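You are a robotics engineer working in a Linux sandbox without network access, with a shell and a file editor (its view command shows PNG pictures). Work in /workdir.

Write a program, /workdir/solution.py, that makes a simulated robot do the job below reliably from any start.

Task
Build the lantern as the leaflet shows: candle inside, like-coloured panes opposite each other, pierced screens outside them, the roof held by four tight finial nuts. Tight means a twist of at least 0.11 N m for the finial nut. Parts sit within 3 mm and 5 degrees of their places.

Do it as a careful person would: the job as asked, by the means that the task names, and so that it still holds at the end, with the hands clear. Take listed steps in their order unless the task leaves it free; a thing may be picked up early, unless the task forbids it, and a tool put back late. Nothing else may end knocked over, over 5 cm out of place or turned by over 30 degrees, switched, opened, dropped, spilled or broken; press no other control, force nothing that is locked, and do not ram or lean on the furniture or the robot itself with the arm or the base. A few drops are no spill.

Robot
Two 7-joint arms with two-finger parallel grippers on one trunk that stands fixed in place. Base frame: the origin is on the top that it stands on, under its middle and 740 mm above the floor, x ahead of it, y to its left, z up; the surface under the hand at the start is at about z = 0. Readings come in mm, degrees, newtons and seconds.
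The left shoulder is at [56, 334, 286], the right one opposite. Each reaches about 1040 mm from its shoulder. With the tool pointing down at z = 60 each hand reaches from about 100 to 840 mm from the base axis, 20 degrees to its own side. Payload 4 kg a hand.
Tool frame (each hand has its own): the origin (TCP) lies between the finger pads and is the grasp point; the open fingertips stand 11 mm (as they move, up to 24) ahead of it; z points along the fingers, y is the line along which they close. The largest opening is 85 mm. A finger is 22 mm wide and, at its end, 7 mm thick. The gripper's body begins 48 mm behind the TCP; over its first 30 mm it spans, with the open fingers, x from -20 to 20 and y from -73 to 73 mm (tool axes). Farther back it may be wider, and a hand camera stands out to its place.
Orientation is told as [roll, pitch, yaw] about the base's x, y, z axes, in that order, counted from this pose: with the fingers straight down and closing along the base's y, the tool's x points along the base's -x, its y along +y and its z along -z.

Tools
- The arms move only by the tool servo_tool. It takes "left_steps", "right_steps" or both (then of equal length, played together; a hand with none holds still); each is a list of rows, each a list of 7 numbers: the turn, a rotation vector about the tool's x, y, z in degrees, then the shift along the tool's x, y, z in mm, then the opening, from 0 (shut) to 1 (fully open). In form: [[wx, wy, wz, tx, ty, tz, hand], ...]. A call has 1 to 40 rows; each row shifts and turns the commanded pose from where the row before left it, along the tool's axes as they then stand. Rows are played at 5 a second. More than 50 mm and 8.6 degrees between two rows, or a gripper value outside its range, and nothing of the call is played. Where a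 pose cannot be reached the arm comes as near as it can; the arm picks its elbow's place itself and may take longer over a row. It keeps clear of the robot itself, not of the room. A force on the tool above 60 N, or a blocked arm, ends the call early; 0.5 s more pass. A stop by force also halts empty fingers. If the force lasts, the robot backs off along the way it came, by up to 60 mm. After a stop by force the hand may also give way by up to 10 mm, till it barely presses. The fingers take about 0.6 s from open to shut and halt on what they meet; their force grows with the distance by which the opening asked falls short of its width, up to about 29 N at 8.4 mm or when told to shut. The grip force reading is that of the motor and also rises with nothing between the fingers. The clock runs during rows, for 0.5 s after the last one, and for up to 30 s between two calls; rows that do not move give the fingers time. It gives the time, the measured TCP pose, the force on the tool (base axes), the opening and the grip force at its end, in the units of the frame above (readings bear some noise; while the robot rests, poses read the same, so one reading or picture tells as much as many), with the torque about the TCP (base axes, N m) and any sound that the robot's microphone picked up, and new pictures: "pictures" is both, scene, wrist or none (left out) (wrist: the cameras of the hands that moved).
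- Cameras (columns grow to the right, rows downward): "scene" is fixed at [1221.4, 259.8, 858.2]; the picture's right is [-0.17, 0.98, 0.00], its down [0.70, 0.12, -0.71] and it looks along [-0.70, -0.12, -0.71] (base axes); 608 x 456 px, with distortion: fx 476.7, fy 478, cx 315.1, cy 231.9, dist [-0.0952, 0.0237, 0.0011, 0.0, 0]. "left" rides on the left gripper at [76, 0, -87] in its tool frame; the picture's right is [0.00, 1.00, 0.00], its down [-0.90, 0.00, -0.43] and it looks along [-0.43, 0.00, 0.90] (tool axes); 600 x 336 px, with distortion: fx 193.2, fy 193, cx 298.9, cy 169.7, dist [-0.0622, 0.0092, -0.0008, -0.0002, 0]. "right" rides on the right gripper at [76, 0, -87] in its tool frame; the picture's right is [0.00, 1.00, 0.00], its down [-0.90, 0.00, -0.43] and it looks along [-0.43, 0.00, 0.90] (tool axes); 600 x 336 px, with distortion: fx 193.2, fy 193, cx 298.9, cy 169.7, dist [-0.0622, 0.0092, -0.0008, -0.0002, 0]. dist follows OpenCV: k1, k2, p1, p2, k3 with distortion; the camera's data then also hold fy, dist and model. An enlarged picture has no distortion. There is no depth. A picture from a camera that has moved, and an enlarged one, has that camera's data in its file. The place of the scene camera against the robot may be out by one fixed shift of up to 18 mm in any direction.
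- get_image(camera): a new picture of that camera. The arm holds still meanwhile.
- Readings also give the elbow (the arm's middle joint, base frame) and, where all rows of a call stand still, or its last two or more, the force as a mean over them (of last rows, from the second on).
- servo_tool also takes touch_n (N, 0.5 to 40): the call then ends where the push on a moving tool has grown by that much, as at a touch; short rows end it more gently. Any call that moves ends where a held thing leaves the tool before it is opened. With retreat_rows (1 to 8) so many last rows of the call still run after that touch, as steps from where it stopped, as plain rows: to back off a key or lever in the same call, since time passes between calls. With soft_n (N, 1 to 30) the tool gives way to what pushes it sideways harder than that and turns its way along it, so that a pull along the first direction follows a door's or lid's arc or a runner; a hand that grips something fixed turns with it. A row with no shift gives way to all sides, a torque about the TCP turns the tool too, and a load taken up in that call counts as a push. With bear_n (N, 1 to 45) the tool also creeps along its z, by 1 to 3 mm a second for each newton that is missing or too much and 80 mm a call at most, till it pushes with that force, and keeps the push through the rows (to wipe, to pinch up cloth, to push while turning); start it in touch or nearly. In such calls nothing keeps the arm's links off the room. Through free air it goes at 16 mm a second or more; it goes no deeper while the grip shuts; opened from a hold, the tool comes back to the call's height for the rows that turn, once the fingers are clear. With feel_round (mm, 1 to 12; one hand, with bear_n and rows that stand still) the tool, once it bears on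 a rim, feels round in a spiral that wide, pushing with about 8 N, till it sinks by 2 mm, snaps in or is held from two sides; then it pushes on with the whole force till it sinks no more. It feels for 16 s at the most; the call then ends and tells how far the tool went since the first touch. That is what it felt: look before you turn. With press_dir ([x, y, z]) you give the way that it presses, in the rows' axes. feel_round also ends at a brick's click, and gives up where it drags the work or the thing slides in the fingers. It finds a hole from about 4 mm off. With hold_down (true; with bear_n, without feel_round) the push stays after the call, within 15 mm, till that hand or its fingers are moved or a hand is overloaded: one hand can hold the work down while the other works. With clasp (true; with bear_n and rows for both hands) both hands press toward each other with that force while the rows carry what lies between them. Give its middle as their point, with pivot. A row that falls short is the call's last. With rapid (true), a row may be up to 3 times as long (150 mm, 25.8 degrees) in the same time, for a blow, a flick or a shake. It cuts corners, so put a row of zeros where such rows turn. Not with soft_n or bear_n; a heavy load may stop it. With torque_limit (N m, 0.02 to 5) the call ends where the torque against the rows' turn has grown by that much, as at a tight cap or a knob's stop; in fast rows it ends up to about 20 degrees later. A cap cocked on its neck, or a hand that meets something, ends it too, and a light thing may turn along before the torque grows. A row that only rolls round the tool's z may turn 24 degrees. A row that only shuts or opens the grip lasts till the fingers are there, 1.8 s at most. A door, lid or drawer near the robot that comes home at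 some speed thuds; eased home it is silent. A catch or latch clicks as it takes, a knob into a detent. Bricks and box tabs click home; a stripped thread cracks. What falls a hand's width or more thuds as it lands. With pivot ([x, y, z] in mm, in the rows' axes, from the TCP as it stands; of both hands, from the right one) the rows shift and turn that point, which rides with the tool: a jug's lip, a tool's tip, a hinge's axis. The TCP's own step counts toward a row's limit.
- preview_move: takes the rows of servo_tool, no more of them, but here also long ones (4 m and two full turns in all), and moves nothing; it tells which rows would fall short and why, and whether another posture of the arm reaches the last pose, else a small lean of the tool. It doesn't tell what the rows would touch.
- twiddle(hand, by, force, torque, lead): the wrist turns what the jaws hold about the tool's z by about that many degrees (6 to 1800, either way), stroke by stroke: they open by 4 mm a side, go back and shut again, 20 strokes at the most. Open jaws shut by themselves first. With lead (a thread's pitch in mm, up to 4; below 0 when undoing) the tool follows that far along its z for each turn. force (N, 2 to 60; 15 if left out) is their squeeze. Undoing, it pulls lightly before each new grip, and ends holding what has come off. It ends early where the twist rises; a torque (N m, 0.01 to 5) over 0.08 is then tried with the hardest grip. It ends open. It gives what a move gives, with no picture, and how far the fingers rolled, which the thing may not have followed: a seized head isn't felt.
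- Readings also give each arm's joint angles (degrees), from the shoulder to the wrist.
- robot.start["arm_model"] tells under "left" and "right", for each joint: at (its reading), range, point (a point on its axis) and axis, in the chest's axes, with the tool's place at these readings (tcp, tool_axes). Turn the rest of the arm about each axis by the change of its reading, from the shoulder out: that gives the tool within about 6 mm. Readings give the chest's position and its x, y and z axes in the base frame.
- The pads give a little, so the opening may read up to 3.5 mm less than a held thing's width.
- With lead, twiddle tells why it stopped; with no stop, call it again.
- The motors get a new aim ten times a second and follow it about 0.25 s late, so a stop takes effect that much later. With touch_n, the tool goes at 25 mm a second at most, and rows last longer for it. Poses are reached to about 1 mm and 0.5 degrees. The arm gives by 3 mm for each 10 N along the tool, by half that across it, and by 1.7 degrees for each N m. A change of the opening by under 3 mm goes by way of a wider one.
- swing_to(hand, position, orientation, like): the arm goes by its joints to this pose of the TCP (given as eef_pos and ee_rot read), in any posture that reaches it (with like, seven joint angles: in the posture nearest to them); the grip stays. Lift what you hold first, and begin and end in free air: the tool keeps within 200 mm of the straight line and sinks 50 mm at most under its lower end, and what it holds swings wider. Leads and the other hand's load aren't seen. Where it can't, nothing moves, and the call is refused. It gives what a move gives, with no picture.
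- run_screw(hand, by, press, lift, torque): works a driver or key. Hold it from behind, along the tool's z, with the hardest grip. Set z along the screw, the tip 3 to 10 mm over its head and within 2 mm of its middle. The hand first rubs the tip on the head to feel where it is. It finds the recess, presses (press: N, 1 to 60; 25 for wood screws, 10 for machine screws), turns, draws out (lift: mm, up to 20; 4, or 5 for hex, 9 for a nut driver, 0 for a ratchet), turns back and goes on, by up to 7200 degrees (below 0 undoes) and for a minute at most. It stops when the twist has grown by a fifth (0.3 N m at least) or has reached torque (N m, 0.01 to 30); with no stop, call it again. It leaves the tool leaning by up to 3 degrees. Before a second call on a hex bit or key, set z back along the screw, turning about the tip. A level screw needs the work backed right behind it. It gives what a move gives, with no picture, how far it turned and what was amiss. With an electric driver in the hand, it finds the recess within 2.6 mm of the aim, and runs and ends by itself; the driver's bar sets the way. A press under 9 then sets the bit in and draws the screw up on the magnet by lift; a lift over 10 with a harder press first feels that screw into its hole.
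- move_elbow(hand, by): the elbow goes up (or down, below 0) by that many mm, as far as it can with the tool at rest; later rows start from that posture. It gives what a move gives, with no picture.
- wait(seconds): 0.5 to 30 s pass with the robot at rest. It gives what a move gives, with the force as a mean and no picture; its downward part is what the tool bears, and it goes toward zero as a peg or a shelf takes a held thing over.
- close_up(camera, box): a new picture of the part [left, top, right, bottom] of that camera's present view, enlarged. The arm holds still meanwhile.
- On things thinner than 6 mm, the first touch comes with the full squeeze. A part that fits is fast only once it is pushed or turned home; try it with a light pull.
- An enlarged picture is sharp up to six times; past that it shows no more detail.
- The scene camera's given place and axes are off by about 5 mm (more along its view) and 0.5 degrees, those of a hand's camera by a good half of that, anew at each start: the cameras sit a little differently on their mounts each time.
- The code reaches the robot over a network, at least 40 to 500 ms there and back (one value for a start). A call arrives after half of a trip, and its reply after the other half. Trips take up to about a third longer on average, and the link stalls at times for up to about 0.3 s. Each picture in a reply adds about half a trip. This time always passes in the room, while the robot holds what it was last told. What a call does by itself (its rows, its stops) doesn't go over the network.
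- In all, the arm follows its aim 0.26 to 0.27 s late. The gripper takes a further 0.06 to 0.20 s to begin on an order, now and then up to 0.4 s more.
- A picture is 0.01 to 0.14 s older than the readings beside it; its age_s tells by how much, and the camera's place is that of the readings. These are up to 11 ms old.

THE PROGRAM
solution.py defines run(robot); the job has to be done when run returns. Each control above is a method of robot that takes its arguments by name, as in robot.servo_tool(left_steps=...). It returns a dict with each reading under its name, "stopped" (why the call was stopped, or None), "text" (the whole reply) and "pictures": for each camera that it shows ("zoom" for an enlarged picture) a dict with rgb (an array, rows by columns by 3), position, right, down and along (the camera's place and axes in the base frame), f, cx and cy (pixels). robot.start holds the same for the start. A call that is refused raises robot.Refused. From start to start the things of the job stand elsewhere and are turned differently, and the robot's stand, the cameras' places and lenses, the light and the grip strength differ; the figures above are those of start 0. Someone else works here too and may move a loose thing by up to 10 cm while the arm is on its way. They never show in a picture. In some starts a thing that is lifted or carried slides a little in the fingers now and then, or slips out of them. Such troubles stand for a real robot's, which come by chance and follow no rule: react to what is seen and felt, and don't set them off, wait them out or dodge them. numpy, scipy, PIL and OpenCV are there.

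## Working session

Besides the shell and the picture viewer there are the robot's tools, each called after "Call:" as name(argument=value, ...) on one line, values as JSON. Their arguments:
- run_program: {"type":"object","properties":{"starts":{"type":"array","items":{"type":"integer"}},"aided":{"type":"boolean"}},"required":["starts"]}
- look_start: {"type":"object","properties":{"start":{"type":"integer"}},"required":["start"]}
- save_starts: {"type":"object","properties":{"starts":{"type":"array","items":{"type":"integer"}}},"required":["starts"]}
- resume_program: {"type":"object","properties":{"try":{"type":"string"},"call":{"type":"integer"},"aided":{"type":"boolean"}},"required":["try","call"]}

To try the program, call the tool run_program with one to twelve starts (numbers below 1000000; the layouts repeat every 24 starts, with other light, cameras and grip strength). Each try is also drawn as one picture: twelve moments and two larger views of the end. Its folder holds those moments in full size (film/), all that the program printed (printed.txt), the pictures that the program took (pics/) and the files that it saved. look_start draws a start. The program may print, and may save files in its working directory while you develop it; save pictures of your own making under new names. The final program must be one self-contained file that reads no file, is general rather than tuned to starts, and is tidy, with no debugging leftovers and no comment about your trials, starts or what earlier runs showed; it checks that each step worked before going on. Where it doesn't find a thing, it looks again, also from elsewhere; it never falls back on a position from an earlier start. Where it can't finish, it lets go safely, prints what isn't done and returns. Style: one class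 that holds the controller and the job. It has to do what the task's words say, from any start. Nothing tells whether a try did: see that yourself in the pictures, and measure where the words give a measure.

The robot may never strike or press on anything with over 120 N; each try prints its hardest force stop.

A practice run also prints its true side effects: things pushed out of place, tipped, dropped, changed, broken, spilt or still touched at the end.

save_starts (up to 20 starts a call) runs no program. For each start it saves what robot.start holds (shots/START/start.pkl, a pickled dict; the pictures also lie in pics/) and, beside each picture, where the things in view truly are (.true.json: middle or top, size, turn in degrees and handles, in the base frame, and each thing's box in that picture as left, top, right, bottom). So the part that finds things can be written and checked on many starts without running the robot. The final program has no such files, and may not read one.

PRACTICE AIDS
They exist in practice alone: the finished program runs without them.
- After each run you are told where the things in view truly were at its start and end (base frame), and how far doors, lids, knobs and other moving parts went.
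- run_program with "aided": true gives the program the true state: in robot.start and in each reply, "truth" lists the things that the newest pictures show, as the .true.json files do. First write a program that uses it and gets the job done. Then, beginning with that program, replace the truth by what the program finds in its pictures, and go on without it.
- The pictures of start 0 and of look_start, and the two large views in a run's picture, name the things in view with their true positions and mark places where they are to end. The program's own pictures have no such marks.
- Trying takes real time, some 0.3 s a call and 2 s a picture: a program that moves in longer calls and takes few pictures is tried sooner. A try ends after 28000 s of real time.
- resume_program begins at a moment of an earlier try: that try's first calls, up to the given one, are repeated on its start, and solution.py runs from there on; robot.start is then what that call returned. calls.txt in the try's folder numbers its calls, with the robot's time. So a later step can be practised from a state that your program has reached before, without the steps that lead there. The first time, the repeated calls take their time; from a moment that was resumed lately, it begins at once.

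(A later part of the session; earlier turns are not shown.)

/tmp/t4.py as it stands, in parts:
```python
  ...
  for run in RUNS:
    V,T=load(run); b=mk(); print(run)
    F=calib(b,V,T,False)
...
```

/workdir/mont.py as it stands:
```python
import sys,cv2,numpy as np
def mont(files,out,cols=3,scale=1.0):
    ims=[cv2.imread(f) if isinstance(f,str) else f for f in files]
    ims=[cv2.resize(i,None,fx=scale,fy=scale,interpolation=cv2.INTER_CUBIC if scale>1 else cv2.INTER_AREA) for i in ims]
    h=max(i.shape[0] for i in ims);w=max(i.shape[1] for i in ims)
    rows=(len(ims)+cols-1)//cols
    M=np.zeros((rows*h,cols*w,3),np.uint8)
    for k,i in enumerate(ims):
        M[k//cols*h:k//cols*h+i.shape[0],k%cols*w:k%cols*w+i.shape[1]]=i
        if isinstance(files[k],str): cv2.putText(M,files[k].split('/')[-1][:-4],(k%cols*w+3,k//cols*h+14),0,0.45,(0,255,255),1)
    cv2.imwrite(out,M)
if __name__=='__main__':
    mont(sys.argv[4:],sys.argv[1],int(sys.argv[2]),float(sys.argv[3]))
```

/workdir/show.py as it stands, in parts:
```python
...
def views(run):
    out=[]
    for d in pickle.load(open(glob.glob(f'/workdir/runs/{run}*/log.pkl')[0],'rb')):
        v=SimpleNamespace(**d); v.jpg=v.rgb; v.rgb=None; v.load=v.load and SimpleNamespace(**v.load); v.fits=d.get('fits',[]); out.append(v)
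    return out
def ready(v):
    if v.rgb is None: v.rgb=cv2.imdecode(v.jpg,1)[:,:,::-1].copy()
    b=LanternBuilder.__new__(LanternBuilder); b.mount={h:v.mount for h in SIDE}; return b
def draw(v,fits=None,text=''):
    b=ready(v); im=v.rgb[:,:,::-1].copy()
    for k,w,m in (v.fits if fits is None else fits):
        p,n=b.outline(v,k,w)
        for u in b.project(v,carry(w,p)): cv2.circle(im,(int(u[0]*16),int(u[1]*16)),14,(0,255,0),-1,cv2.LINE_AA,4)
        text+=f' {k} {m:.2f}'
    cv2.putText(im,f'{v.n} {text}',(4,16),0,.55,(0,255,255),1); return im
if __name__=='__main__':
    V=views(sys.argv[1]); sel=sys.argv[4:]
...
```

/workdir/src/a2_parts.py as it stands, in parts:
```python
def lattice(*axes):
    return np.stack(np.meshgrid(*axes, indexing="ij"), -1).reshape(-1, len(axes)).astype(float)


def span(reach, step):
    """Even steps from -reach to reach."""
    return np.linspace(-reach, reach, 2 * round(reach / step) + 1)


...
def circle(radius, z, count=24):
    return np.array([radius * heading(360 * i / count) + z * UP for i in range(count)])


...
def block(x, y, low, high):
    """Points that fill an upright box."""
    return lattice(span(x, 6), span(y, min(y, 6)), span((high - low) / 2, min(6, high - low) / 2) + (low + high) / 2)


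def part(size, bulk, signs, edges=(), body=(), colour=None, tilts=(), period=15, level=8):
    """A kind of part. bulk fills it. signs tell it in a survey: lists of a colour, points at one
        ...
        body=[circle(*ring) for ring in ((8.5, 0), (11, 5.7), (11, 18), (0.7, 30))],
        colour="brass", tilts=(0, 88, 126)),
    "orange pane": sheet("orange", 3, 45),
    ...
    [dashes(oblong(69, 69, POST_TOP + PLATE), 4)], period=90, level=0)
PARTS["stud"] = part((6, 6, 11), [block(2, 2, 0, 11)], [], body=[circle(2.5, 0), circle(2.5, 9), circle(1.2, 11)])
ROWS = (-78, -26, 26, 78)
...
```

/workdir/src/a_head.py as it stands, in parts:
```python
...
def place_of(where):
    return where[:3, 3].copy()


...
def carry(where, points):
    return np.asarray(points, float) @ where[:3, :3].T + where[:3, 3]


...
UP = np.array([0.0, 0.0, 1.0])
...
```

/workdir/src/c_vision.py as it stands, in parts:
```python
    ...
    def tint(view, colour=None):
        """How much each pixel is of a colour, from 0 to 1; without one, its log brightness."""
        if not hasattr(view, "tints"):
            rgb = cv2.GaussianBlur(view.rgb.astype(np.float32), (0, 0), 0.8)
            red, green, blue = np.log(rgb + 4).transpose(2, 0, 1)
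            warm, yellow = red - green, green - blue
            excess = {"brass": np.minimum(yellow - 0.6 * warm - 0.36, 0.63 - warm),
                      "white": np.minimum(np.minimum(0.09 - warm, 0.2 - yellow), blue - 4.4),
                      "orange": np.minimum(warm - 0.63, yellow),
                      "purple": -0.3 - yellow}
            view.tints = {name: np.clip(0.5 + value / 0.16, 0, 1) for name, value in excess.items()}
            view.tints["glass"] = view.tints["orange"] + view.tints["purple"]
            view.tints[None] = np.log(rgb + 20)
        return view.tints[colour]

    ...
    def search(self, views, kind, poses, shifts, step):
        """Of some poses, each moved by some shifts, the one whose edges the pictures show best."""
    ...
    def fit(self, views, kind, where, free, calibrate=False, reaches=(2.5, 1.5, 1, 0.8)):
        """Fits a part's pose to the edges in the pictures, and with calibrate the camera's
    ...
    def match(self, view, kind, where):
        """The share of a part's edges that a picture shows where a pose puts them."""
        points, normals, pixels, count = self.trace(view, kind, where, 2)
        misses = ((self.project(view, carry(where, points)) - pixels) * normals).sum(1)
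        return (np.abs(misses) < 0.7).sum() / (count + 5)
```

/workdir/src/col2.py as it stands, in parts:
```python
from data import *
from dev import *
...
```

View /workdir/pics/m.png

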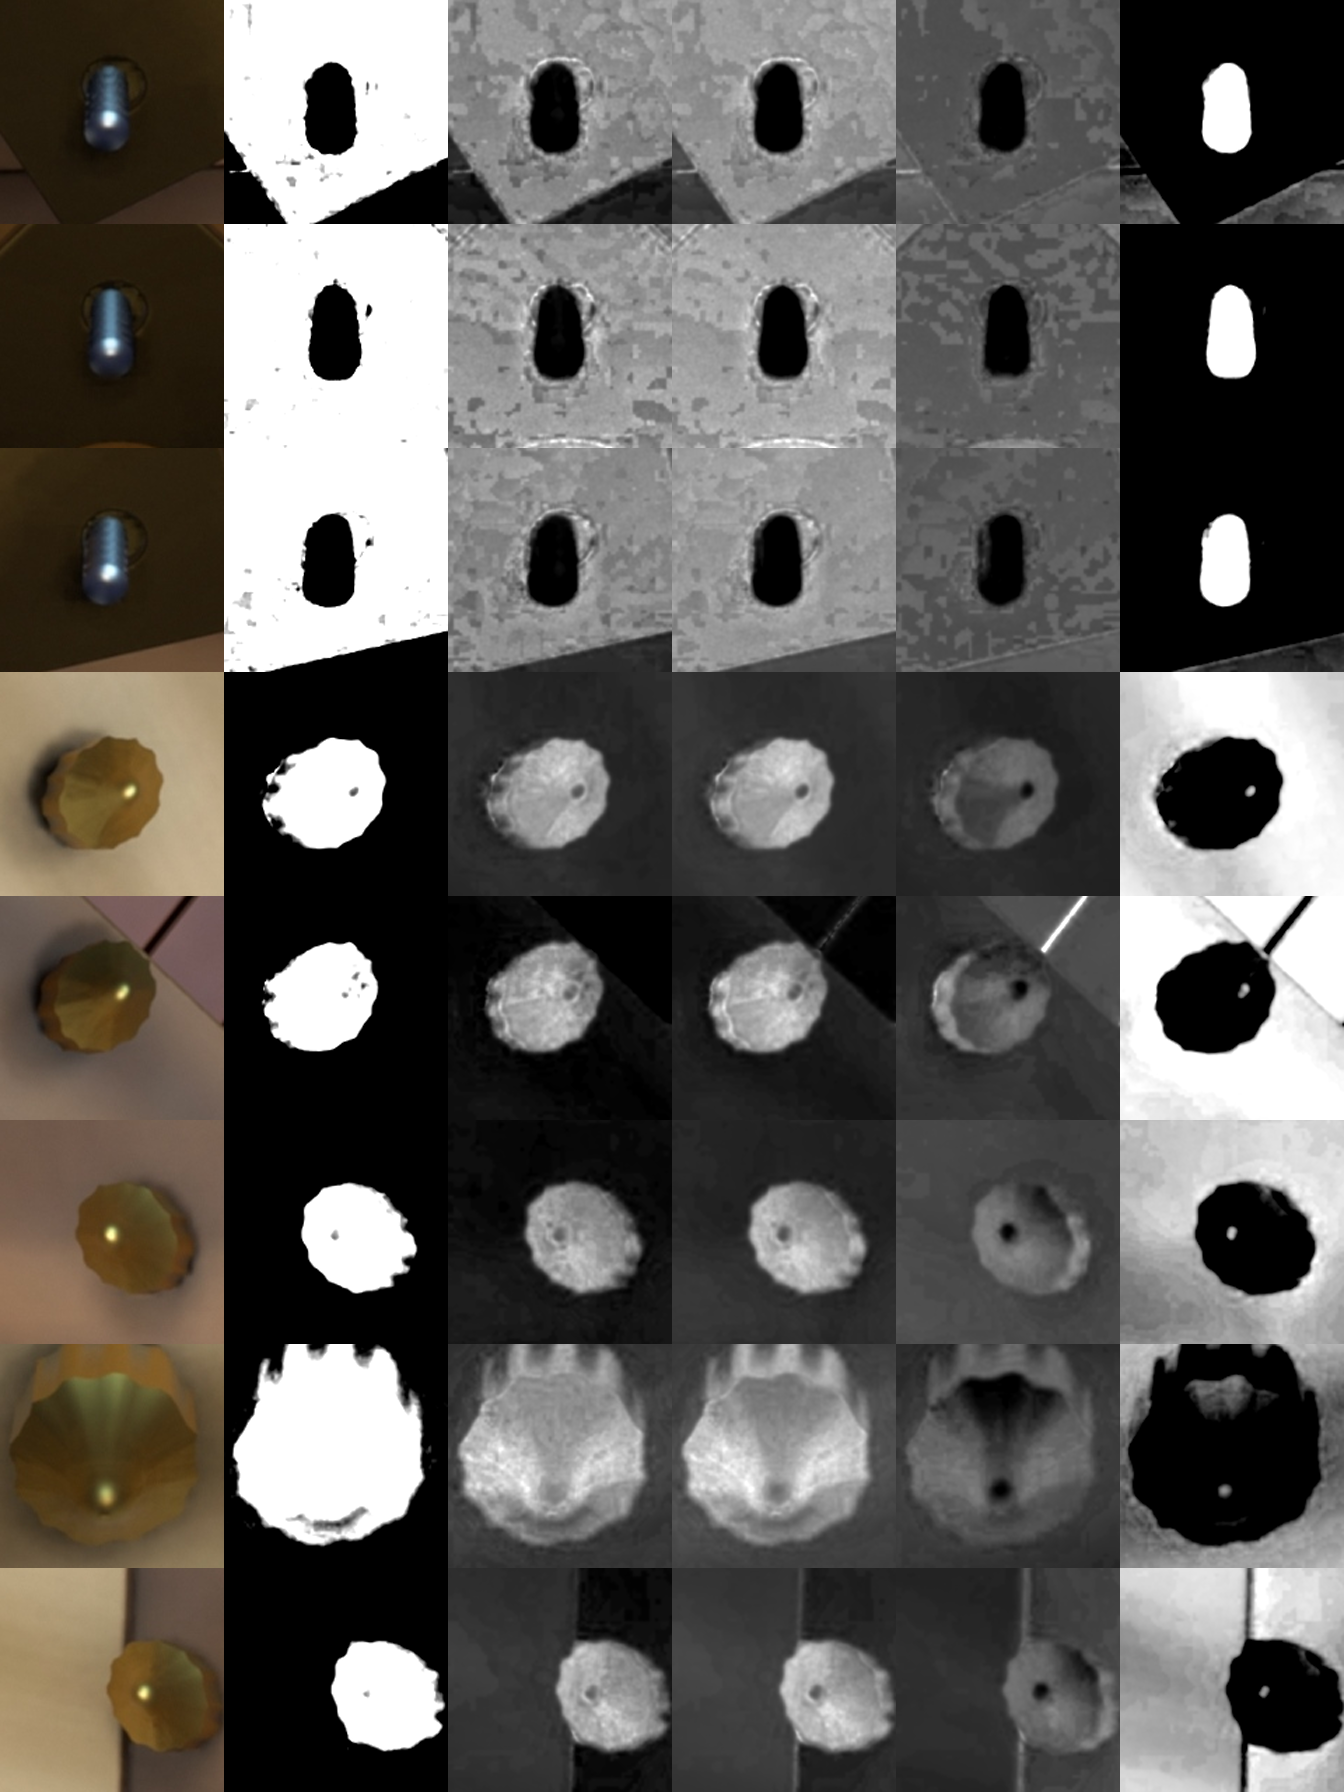

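```bash
cd /workdir && ls -la --time-style=full-iso runs/018_start0 | head -12; sed -n '255,263p' runs/018_start0/calls.txt | cut -c1-200; python3 - <<'E'
s=open('src/c_vision.py').read()
s=s.replace('''                      "purple": -0.3 - yellow}''','''                      "purple": -0.3 - yellow,
                      "yellow": (yellow - 0.5) / 2.5,
                      "steel": (0.45 - warm - yellow) / 3}''')
s=s.replace("return (np.abs(misses) < 0.7).sum() / (count + 5)","return (np.abs(misses) < 0.8).sum() / (count + 5)")
open('src/c_vision.py','w').write(s)
s=open('src/a2_parts.py').read()
s=s.replace('colour="brass", tilts','colour="yellow", tilts')
s=s.replace('''PARTS["stud"] = part((6, 6, 11), [block(2, 2, 0, 11)], [], body=[circle(2.5, 0), circle(2.5, 9), circle(1.2, 11)])''',
'''PARTS["stud"] = part((6, 6, 11), [block(2, 2, 0, 11)], [], colour="steel",
                     body=[circle(*ring) for ring in ((2, -2), (2.7, 4), (2.7, 8.5), (1.9, 10.4), (0.2, 11.2))])''')
open('src/a2_parts.py','w').write(s)
E
cat > /tmp/m2.py <<'E'
exec(open('/workdir/show.py').read().split("if __name__")[0])
V={v.n:v for v in views('018_start0')}; ims=[]
for n in (256,294,300,347,353,388):
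    v=V[n]; b=ready(v); w=v.fits[0][1]
    w=b.search([v],'stud',[w],lattice(span(3,1),span(3,1),(0,)),1.2); w=b.fit([v],'stud',w,(0,1),reaches=(1.5,1,.8)); m=b.match(v,'stud',w)
    print(n,place_of(w),m); ims.append(draw(v,[('stud',w,m)])[100:260,200:400])
for ns in ((324,326),(362,364),(377,379),(244,246),(244,246,248),(336,338,340)):
    W=[V[n] for n in ns]; b=[ready(v) for v in W][0]; w=W[-1].fits[0][1]; w=b.fit(W,'nut',w,(0,1,2)); t=min([t for t in W[0].truth if 'nut' in t['name']],key=lambda t:norm(t['centre']-place_of(w)))
    print(ns,t['centre']-carry(w,UP*15),[round(b.match(v,'nut',w),2) for v in W]); ims.append(draw(W[-1],[('nut',w,0)])[86:246,200:400])
mont(ims,'/workdir/pics/m.png',6,1.3)
E
python3 /tmp/m2.py; sed -i 's/^from data import \*/from data import */; s/^    V,T=load(run); b=mk(); print(run)/    V,T=load(run); b=mk(); [vars(v).update(width=85 if "hover" not in v.tag else 36,load=None) for v in V]/' /tmp/t4.py; cp pics/m.png pics/m2.png; python3 /tmp/t4.py nut | cut -c1-130
```

```text
total 8980
drwxr-xr-x  4 agent agent    4096 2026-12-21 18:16:09.097679566 +0000 .
drwxr-xr-x 26 agent agent    4096 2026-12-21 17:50:08.001637519 +0000 ..
-rw-r--r--  1 agent agent    9861 1970-01-01 00:00:00.000000000 +0000 calls.txt
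drwxr-xr-x  2 agent agent    4096 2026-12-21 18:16:08.913679561 +0000 film
-rw-r--r--  1 agent agent 1626500 1970-01-01 00:00:00.000000000 +0000 film.png
-rw-r--r--  1 agent agent 7398991 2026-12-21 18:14:59.093677681 +0000 log.pkl
-rw-r--r--  1 agent agent   60689 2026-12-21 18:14:59.065677680 +0000 out.txt
drwxr-xr-x  2 agent agent   12288 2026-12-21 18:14:40.675493674 +0000 pics
-rw-r--r--  1 agent agent     199 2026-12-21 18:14:59.097677681 +0000 printed.txt
-rw-r--r--  1 agent agent   56241 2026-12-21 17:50:08.012135736 +0000 solution.py
255 546.2 s close_up
256 546.5 s close_up
257 548.8 s servo_tool
258 551.9 s servo_tool
259 616.1 s twiddle
260 686.6 s twiddle
261 725.0 s twiddle
262 726.9 s servo_tool
263 733.6 s servo_tool
256 [334.88 216.43 149.  ] 0.7976190476190477
294 [406.65  83.4  149.  ] 0.8554216867469879
300 [406.82  83.38 149.  ] 0.8433734939759037
347 [303.33 112.79 149.  ] 0.8333333333333334
353 [303.38 112.87 149.  ] 0.8095238095238095
388 [306.03 111.78 149.  ] 0.4880952380952381
(324, 326) [0.99 0.17 1.2 ] [np.float64(0.75), np.float64(0.39)]
(362, 364) [ 1.2   0.38 -0.68] [np.float64(0.8), np.float64(0.71)]
(377, 379) [ 1.11  0.28 -0.65] [np.float64(0.82), np.float64(0.57)]
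(244, 246) [1.07 0.4  0.44] [np.float64(0.82), np.float64(0.52)]
(244, 246, 248) [ 0.6   0.18 -1.19] [np.float64(0.64), np.float64(0.8), np.float64(0.77)]
(336, 338, 340) [ 0.49  0.28 -0.3 ] [np.float64(0.52), np.float64(0.77), np.float64(0.7)]
0 0 [-0.19 -0.32  0.62] [0.22 0.18 0.  ] [-0.15 -0.2   0.43] 5.6 [0.77 0.88 0.8  0.75] 0.9
126 126 [-6.13  4.27  0.99] [ 0.72 -0.47  0.  ] [-5.98  4.1   0.49] -0.6 [0.58 0.68 0.39 0.73] 0.9
0 0 [-0.57 -0.21  0.05] [ 0.15 -0.04  0.  ] [-0.54 -0.22 -0.04] -1.6 [0.75 0.88 0.75 0.73] 0.9
0 0 [-0.77 -0.15  0.35] [ 0.09 -0.26  0.  ] [-0.73 -0.22  0.35] 2.3 [0.75 0.86 0.86 0.86] 0.9
0 0 [-0.9   0.47  0.48] [ 0.13 -0.11  0.  ] [-0.85  0.47  0.31] 0.5 [0.89 0.88 0.86 0.91] 0.8
0 0 [-0.16 -0.39  0.05] [-0.08  0.28  0.  ] [-0.18 -0.33  0.18] -1.9 [0.79 0.88 0.79 0.84] 0.8
0 0 [-0.29  0.39 -0.02] [-0.24 -0.09  0.  ] [-0.28  0.34  0.3 ] -1.9 [0.73 0.88 0.75 0.75] 0.8
0 0 [-0.28  0.07  0.87] [0.09 0.17 0.  ] [-0.18  0.08  1.15] 1.4 [0.88 0.88 0.8  0.89] 0.8
0 0 [-0.41  0.71  0.93] [ 0.44 -0.63  0.  ] [-0.06  0.34  0.93] 5.6 [0.88 0.88 0.71 0.91] 0.8
0 0 [ 0.22 -0.33  1.34] [ 0.29 -0.56  0.  ] [ 0.31 -0.62  0.89] 8.4 [0.5  0.88 0.75 0.75] 0.8
0 0 [-0.11  0.36  0.32] [-0.13 -0.35  0.  ] [-0.11  0.32  0.44] 3.7 [0.86 0.88 0.86 0.88] 0.8
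0 0 [-0.41 -0.3   0.16] [-0.61  0.13  0.  ] [-0.72 -0.27  0.7 ] -2.3 [0.7  0.88 0.86 0.91] 0.8
0 0 [-0.35 -0.63  0.55] [ 0.27 -0.07  0.  ] [-0.24 -0.61  0.49] 2.6 [0.89 0.81 0.86 0.89] 0.9
126 126 [0.01 0.31 1.34] [ 0.36 -0.33  0.  ] [0.09 0.26 1.05] -1.6 [0.89 0.93 0.82 0.8 ] 0.8
0 0 [-0.41 -0.23  0.36] [0.03 0.21 0.  ] [-0.45 -0.12  0.43] 2.3 [0.48 0.88 0.82 0.91] 0.8
0 0 [-0.52 -0.02 -0.  ] [-0.04  0.07  0.  ] [-0.46  0.06  0.03] 3.7 [0.75 0.88 0.68 0.84] 0.9
0 0 [-1.16  0.2   0.94] [ 0.86 -0.04  0.  ] [-0.96  0.3   0.45] -3.9 [0.89 0.86 0.91 0.89] 0.8
0 0 [-0.64  0.31  0.37] [ 0.35 -0.31  0.  ] [-0.62  0.17  0.29] -1.1 [0.91 0.88 0.91 0.91] 0.8
0 0 [-0.04 -0.41  0.61] [0.54 0.05 0.  ] [ 0.06 -0.41  0.37] 2.9 [0.77 0.88 0.86 0.89] 0.8
0 0 [-0.69 -0.54  0.68] [0.6 0.2 0. ] [-0.62 -0.59  0.21] -1.8 [0.77 0.86 0.75 0.86] 0.8
0 0 [-0.33 -0.73  0.2 ] [0.24 0.45 0.  ] [-0.3  -0.66  0.55] 1.6 [0.91 0.88 0.91 0.86] 0.8
0 0 [-0.25 -0.01  0.13] [0.21 0.21 0.  ] [-0.2   0.11  0.12] 2.2 [0.91 0.77 0.88 0.84] 0.9
88 88 [ 0.49 -0.03  0.25] [-0.78  1.52  0.  ] [0.49 0.04 0.48] -1.2 [0.78 0.79 0.82 0.85] 0.8
0 0 [ 0.21 -0.56  0.09] [0.18 0.13 0.  ] [ 0.24 -0.53 -0.08] 3.6 [0.73 0.88 0.68 0.84] 0.8
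0 0 [-1.45  1.    1.46] [ 0.48 -0.64  0.  ] [-1.34  0.86  0.95] -6.8 [0.88 0.86 0.84 0.79] 0.8
0 0 [-1.7   0.86  1.84] [ 0.71 -1.8   0.  ] [-1.65  0.91  1.84] 2.5 [0.77 0.88 0.73 0.8 ] 0.9
88 126 [-2.34  1.57 -1.19] [0.6  0.51 0.  ] [-2.25  1.64 -0.71] 1.2 [0.56 0.63 0.57 0.69] 0.8
0 0 [-1.98  0.66  2.78] [ 6. -6.  0.] [ 2.21 -5.46 -1.51] 0.0 [0.79 0.88 0.89 0.  ] 0.8
0 0 [-0.64  0.38  0.53] [ 0.36 -0.13  0.  ] [-0.62  0.3   0.52] -1.4 [0.91 0.88 0.88 0.89] 0.9
0 0 [ 0.12 -0.25 -0.01] [-0.08  0.07  0.  ] [ 0.1  -0.23  0.14] -2.4 [0.68 0.88 0.79 0.75] 0.9
0 0 [ 0.22 -0.01  0.41] [0.22 0.26 0.  ] [ 0.19 -0.02  0.13] 5.9 [0.91 0.81 0.82 0.89] 0.8
0 0 [-0.21  0.09 -0.16] [-0.35 -0.15  0.  ] [-0.21  0.1   0.11] 3.1 [0.77 0.88 0.71 0.82] 0.9
```

View /workdir/pics/m2.png

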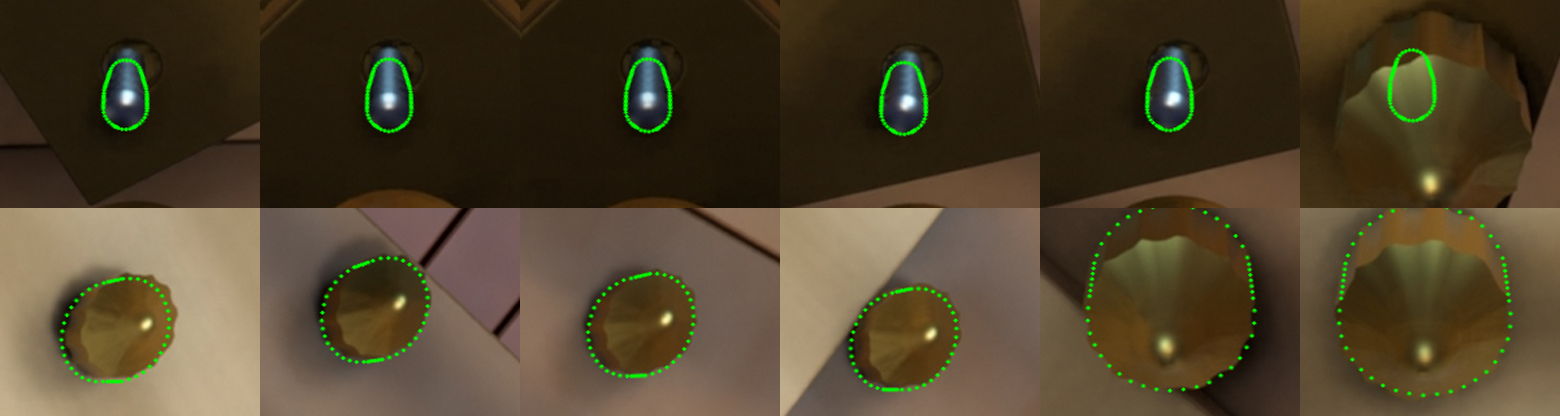

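```bash
cd /workdir && ls && wc -l src/*.py && cat mk.py && cat src/a_head.py src/a2_parts.py
```

```text
__pycache__
base.py
chk.py
collect.py
ex.py
geo1.pkl
geo1.py
mk.py
mont.py
mot.py
pics
runs
shots
show.py
solution.py
src
start0
tab.py
  121 src/a2_parts.py
   83 src/a_head.py
  185 src/b_motion.py
  174 src/c_vision.py
   18 src/col.py
   27 src/col2.py
  103 src/d_find.py
   10 src/data.py
    7 src/dev.py
  131 src/e_handle.py
  224 src/f_job.py
   65 src/trace.py
 1148 total
import sys
P=['a_head','a2_parts','b_motion','c_vision','d_find','e_handle','f_job']+([] if 'final' in sys.argv else ['trace'])
s=''.join(open(f'/workdir/src/{p}.py').read()+('\n' if p=='a2_parts' else '') for p in P)
compile(s,'solution.py','exec'); open('/workdir/solution.py','w').write(s); print(len(s.split('\n')),'lines')
"""Builds the pierced lantern: candle, panes, screens, roof and four finial nuts.

Lengths are in mm and angles in degrees. A pose is a 4 x 4 matrix in the base
frame; the origin of a part is the middle of its foot, with z along its height.
"""
from functools import partial
from itertools import islice, product
from types import SimpleNamespace

import cv2
import numpy as np
from numpy.linalg import inv, norm
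from scipy.ndimage import binary_dilation, binary_opening, label
from scipy.optimize import least_squares
from scipy.spatial import cKDTree
from scipy.spatial.transform import Rotation


def pose(place=(0, 0, 0), turn=(0, 0, 0)):
    """The pose at a place, turned by a rotation vector."""
    result = np.eye(4)
    result[:3, :3] = cv2.Rodrigues(np.radians(np.array(turn, float)))[0]
    result[:3, 3] = place
    return result


def shift(x=0, y=0, z=0):
    return pose((x, y, z))


def spin(angle):
    return pose(turn=(0, 0, angle))


def pitch(angle):
    return pose(turn=(0, angle, 0))


def swing(centre, turn):
    """The motion that turns things about a point."""
    return pose(centre, turn) @ pose(-np.array(centre, float))


def place_of(where):
    return where[:3, 3].copy()


def turn_of(where):
    return Rotation.from_matrix(where[:3, :3]).as_rotvec(degrees=True)


def carry(where, points):
    return np.asarray(points, float) @ where[:3, :3].T + where[:3, 3]


def unit(vector):
    return vector / np.maximum(norm(vector, axis=-1, keepdims=True), 1e-9)


def bearing(vector):
    return np.degrees(np.arctan2(vector[1], vector[0]))


def heading(angle):
    return np.array([np.cos(np.radians(angle)), np.sin(np.radians(angle)), 0])


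def wrap(angle, period=360):
    return (angle + period / 2) % period - period / 2


def tilt_of(where):
    """The angle between a pose's z axis and the vertical."""
    return np.degrees(np.arccos(np.clip(where[2, 2], -1, 1)))


# The robot.
UP = np.array([0.0, 0.0, 1.0])
HANG = pitch(180)
SIDE = {"left": 1, "right": -1}
UPPER_ARM, FOREARM, WRIST, REACH = 420.8, 314.3, 309.5, 715
FULL_OPENING, FINGERTIP, APPROACH = 85, 23.5, 60
MOUNT = shift(76, 0, -87) @ pitch(-25.5) @ spin(90)


def lattice(*axes):
    return np.stack(np.meshgrid(*axes, indexing="ij"), -1).reshape(-1, len(axes)).astype(float)


def span(reach, step):
    """Even steps from -reach to reach."""
    return np.linspace(-reach, reach, 2 * round(reach / step) + 1)


def oblong(x, y, z):
    return np.array([(x, y, z), (-x, y, z), (-x, -y, z), (x, -y, z)], float)


def circle(radius, z, count=24):
    return np.array([radius * heading(360 * i / count) + z * UP for i in range(count)])


def dashes(corners, step):
    """Cuts a closed polygon into short pieces, each given by its two ends."""
    ring = np.concatenate([corners, corners[:1]])
    run = np.r_[0, np.cumsum(norm(np.diff(ring, axis=0), axis=1))]
    marks = np.arange(step / 2, run[-1], step)[:, None] + (-0.2, 0.2)
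    return np.stack([np.interp(marks, run, column) for column in ring.T], -1)


def block(x, y, low, high):
    """Points that fill an upright box."""
    return lattice(span(x, 6), span(y, min(y, 6)), span((high - low) / 2, min(6, high - low) / 2) + (low + high) / 2)


def part(size, bulk, signs, edges=(), body=(), colour=None, tilts=(), period=15, level=8):
    """A kind of part. bulk fills it. signs tell it in a survey: lists of a colour, points at one
    height and a weight. The cameras fit the edges of its upward faces and the outline of a convex
    body. It can rest at these tilts, looks the same after a turn by its period, and is sought at its level."""
    return SimpleNamespace(size=np.array(size, float), bulk=np.concatenate(bulk), signs=signs,
                           edges=np.concatenate([np.zeros((0, 2, 3)), *edges]),
                           body=np.concatenate([np.zeros((0, 3)), *body]),
                           colour=colour, tilts=tilts, period=period, level=level)


def sheet(colour, thickness, end):
    """A pane or a screen. Its corners are cut off; end is the edge of the cut that shows best."""
    signs = [(colour, lattice(span(38, 19), (0,), (height,)), 0.5) for height in (50, 120)]
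    signs += [(colour, lattice(span(30, 30), (-20, 20), (120,)), -0.5),
              (colour, lattice((-54, 54), (0,), (120,)), -0.5)]
    sides = lattice(span(40, 4), (-thickness / 2, thickness / 2), (124,))[:, None] + lattice((-0.2, 0.2), (0,), (0,))
    ends = lattice((-end, end), span(0.5, 0.2), (166 - end,))[:, None] + lattice((0,), (-0.2, 0.2), (0,))
    return part((90, thickness, 124), [block(45, thickness / 2, 0, 124)], [signs], [sides, ends], period=180)


# The parts.
FLOOR, POST_TOP, STUD_TOP, PLATE, BOARD = 18, 146, 160, 3, 8
POSTS = oblong(54, 54, 0)
SQUARE = [("brass", dashes(oblong(reach, reach, 15), 30)[:, 0], weight) for reach, weight in ((60, 1), (80, -1))]
PARTS = {
    "frame": part(
        (140, 140, STUD_TOP), [block(70, 70, 0, FLOOR), *[block(8, 8, 0, 156) + post for post in POSTS]],
        [SQUARE + [("brass", POSTS + 138 * UP, 1)]],
        [dashes(oblong(70, 70, FLOOR), 14), dashes(circle(28.2, 27), 10), dashes(circle(25, 27), 10),
         *[dashes(oblong(8.1, 8.1, POST_TOP) + post, 2.7) for post in POSTS]], period=90, level=0),
    "roof": part(
        (138, 138, 80), [block(69, 69, 0, PLATE), block(32, 32, 0, 40), block(11, 11, 40, 78)],
        [SQUARE + [("brass", POSTS + 138 * UP, -0.3)]],
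        [dashes(oblong(69, 69, PLATE), 6), *[dashes(circle(3.7, PLATE) + post, 2) for post in POSTS]], period=90),
    "candle": part(
        (44, 44, 86), [block(20, 20, 0, 65), block(3, 3, 65, 86)],
        [[("white", circle(12, 70, 6), 1), ("white", circle(45, 70, 12), -1)],
         [("white", circle(14, 34, 6), 1), ("white", circle(55, 34, 12), -1)]],
        [dashes(circle(18, 65.5), 5)], [circle(22, 0), circle(22, 65)], tilts=(0, 90)),
    "nut": part(
        (22, 22, 30), [block(10, 10, 0, 28)],
        [[("brass", circle(4, 17, 4), 1), ("brass", circle(25, 17, 12), -1)]],
        body=[circle(*ring) for ring in ((8.5, 0), (11, 5.7), (11, 18), (0.7, 30))],
        colour="yellow", tilts=(0, 88, 126)),
    "orange pane": sheet("orange", 3, 45),
    "purple pane": sheet("purple", 3, 45),
    "screen": sheet("brass", 2, 42),
}
PARTS["lantern"] = part(
    (140, 140, 226), [block(70, 70, 0, 149), PARTS["roof"].bulk + POST_TOP * UP,
                      *[block(10, 10, 149, 178) + post for post in POSTS]],
    [[(colour, points + 134 * UP, weight) for colour, points, weight in SQUARE]],
    [dashes(oblong(69, 69, POST_TOP + PLATE), 4)], period=90, level=0)
PARTS["stud"] = part((6, 6, 11), [block(2, 2, 0, 11)], [], colour="steel",
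                     body=[circle(*ring) for ring in ((2, -2), (2.7, 4), (2.7, 8.5), (1.9, 10.4), (0.2, 11.2))])
ROWS = (-78, -26, 26, 78)
SLOTS = lattice((65, -65), ROWS, (0,))
PARTS["rack"] = part(
    (220, 160, 124), [block(110, 80, 0, 124)],
    [[("glass", lattice((30, 65, 100), ROWS, (100,)), 1),
      ("glass", lattice((30, 65, 100), span(104, 52), (100,)), -0.5),
      ("glass", lattice((10, 120), ROWS, (100,)), -0.3),
      ("brass", lattice((-30, -65, -100), ROWS, (100,)), 0.5)]],
    [PARTS["orange pane" if slot[0] > 0 else "screen"].edges + slot for slot in SLOTS], period=360)
KIT = {"rack": 1, "frame": 1, "roof": 1, "candle": 1, "nut": 4}
SHEETS = {"orange pane": "orange", "purple pane": "purple", "screen": "brass"}

# For each part: its width between the pads, and the opening with which the fingers go round it.
GRIPS = {"orange pane": (3, 26), "purple pane": (3, 26), "screen": (2, 26),
         "roof": (26, 50), "candle": (44, 70), "nut": (21.5, 35)}

# Where a camera looks at a part from: the wrist's twist, the way out and aside, and the height.
NEAR = [(0, -40, -110, 385), (0, -40, 110, 385)]
STATIONS = {"frame": [(-100, 60, 0, 300), (0, 0, 0, 390), (0, 95, 0, 295), (100, 25, 0, 335)],
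            "rack": [(0, 0, -70, 420), (0, 50, 0, 420), (0, 0, 70, 420)],
            "lantern": [(0, 0, -60, 420), (0, 0, 60, 420)],
            **{kind: [(0, 0, 0, 295)] for kind in SHEETS}}

# The cells of the table that a survey covers.
CELL = 4
TABLE = lattice(np.arange(40, 1000, CELL), np.arange(-400, 680, CELL), (0,)).reshape(240, 270, 3)
FAN = [(356, 12), (548, 12), (716, 12), (716, -14), (716, -40), (548, -40), (548, -14), (356, -14), (356, -40)]

# Balls (x, y, z, radius) that fill a hand, in its tool's axes.
HAND = np.array([(0, side * y, z, 16) for side in (-1, 1) for y, z in ((45, -42), (58, -56), (55, -72), (25, -62))]
                + [(82, 0, -92, 24), (-40, 0, -88, 22), (50, -22, -145, 36), (50, 22, -145, 36), (0, 0, -95, 38)]
                + [(0, 0, -z, 48) for z in range(140, 360, 40)], float)
FINGER = [(x, 3.5, z, 5) for x in (-6, 6) for z in (17, 6, -6)] + [(0, 10, -18, 11), (0, 17, -30, 13)]
```

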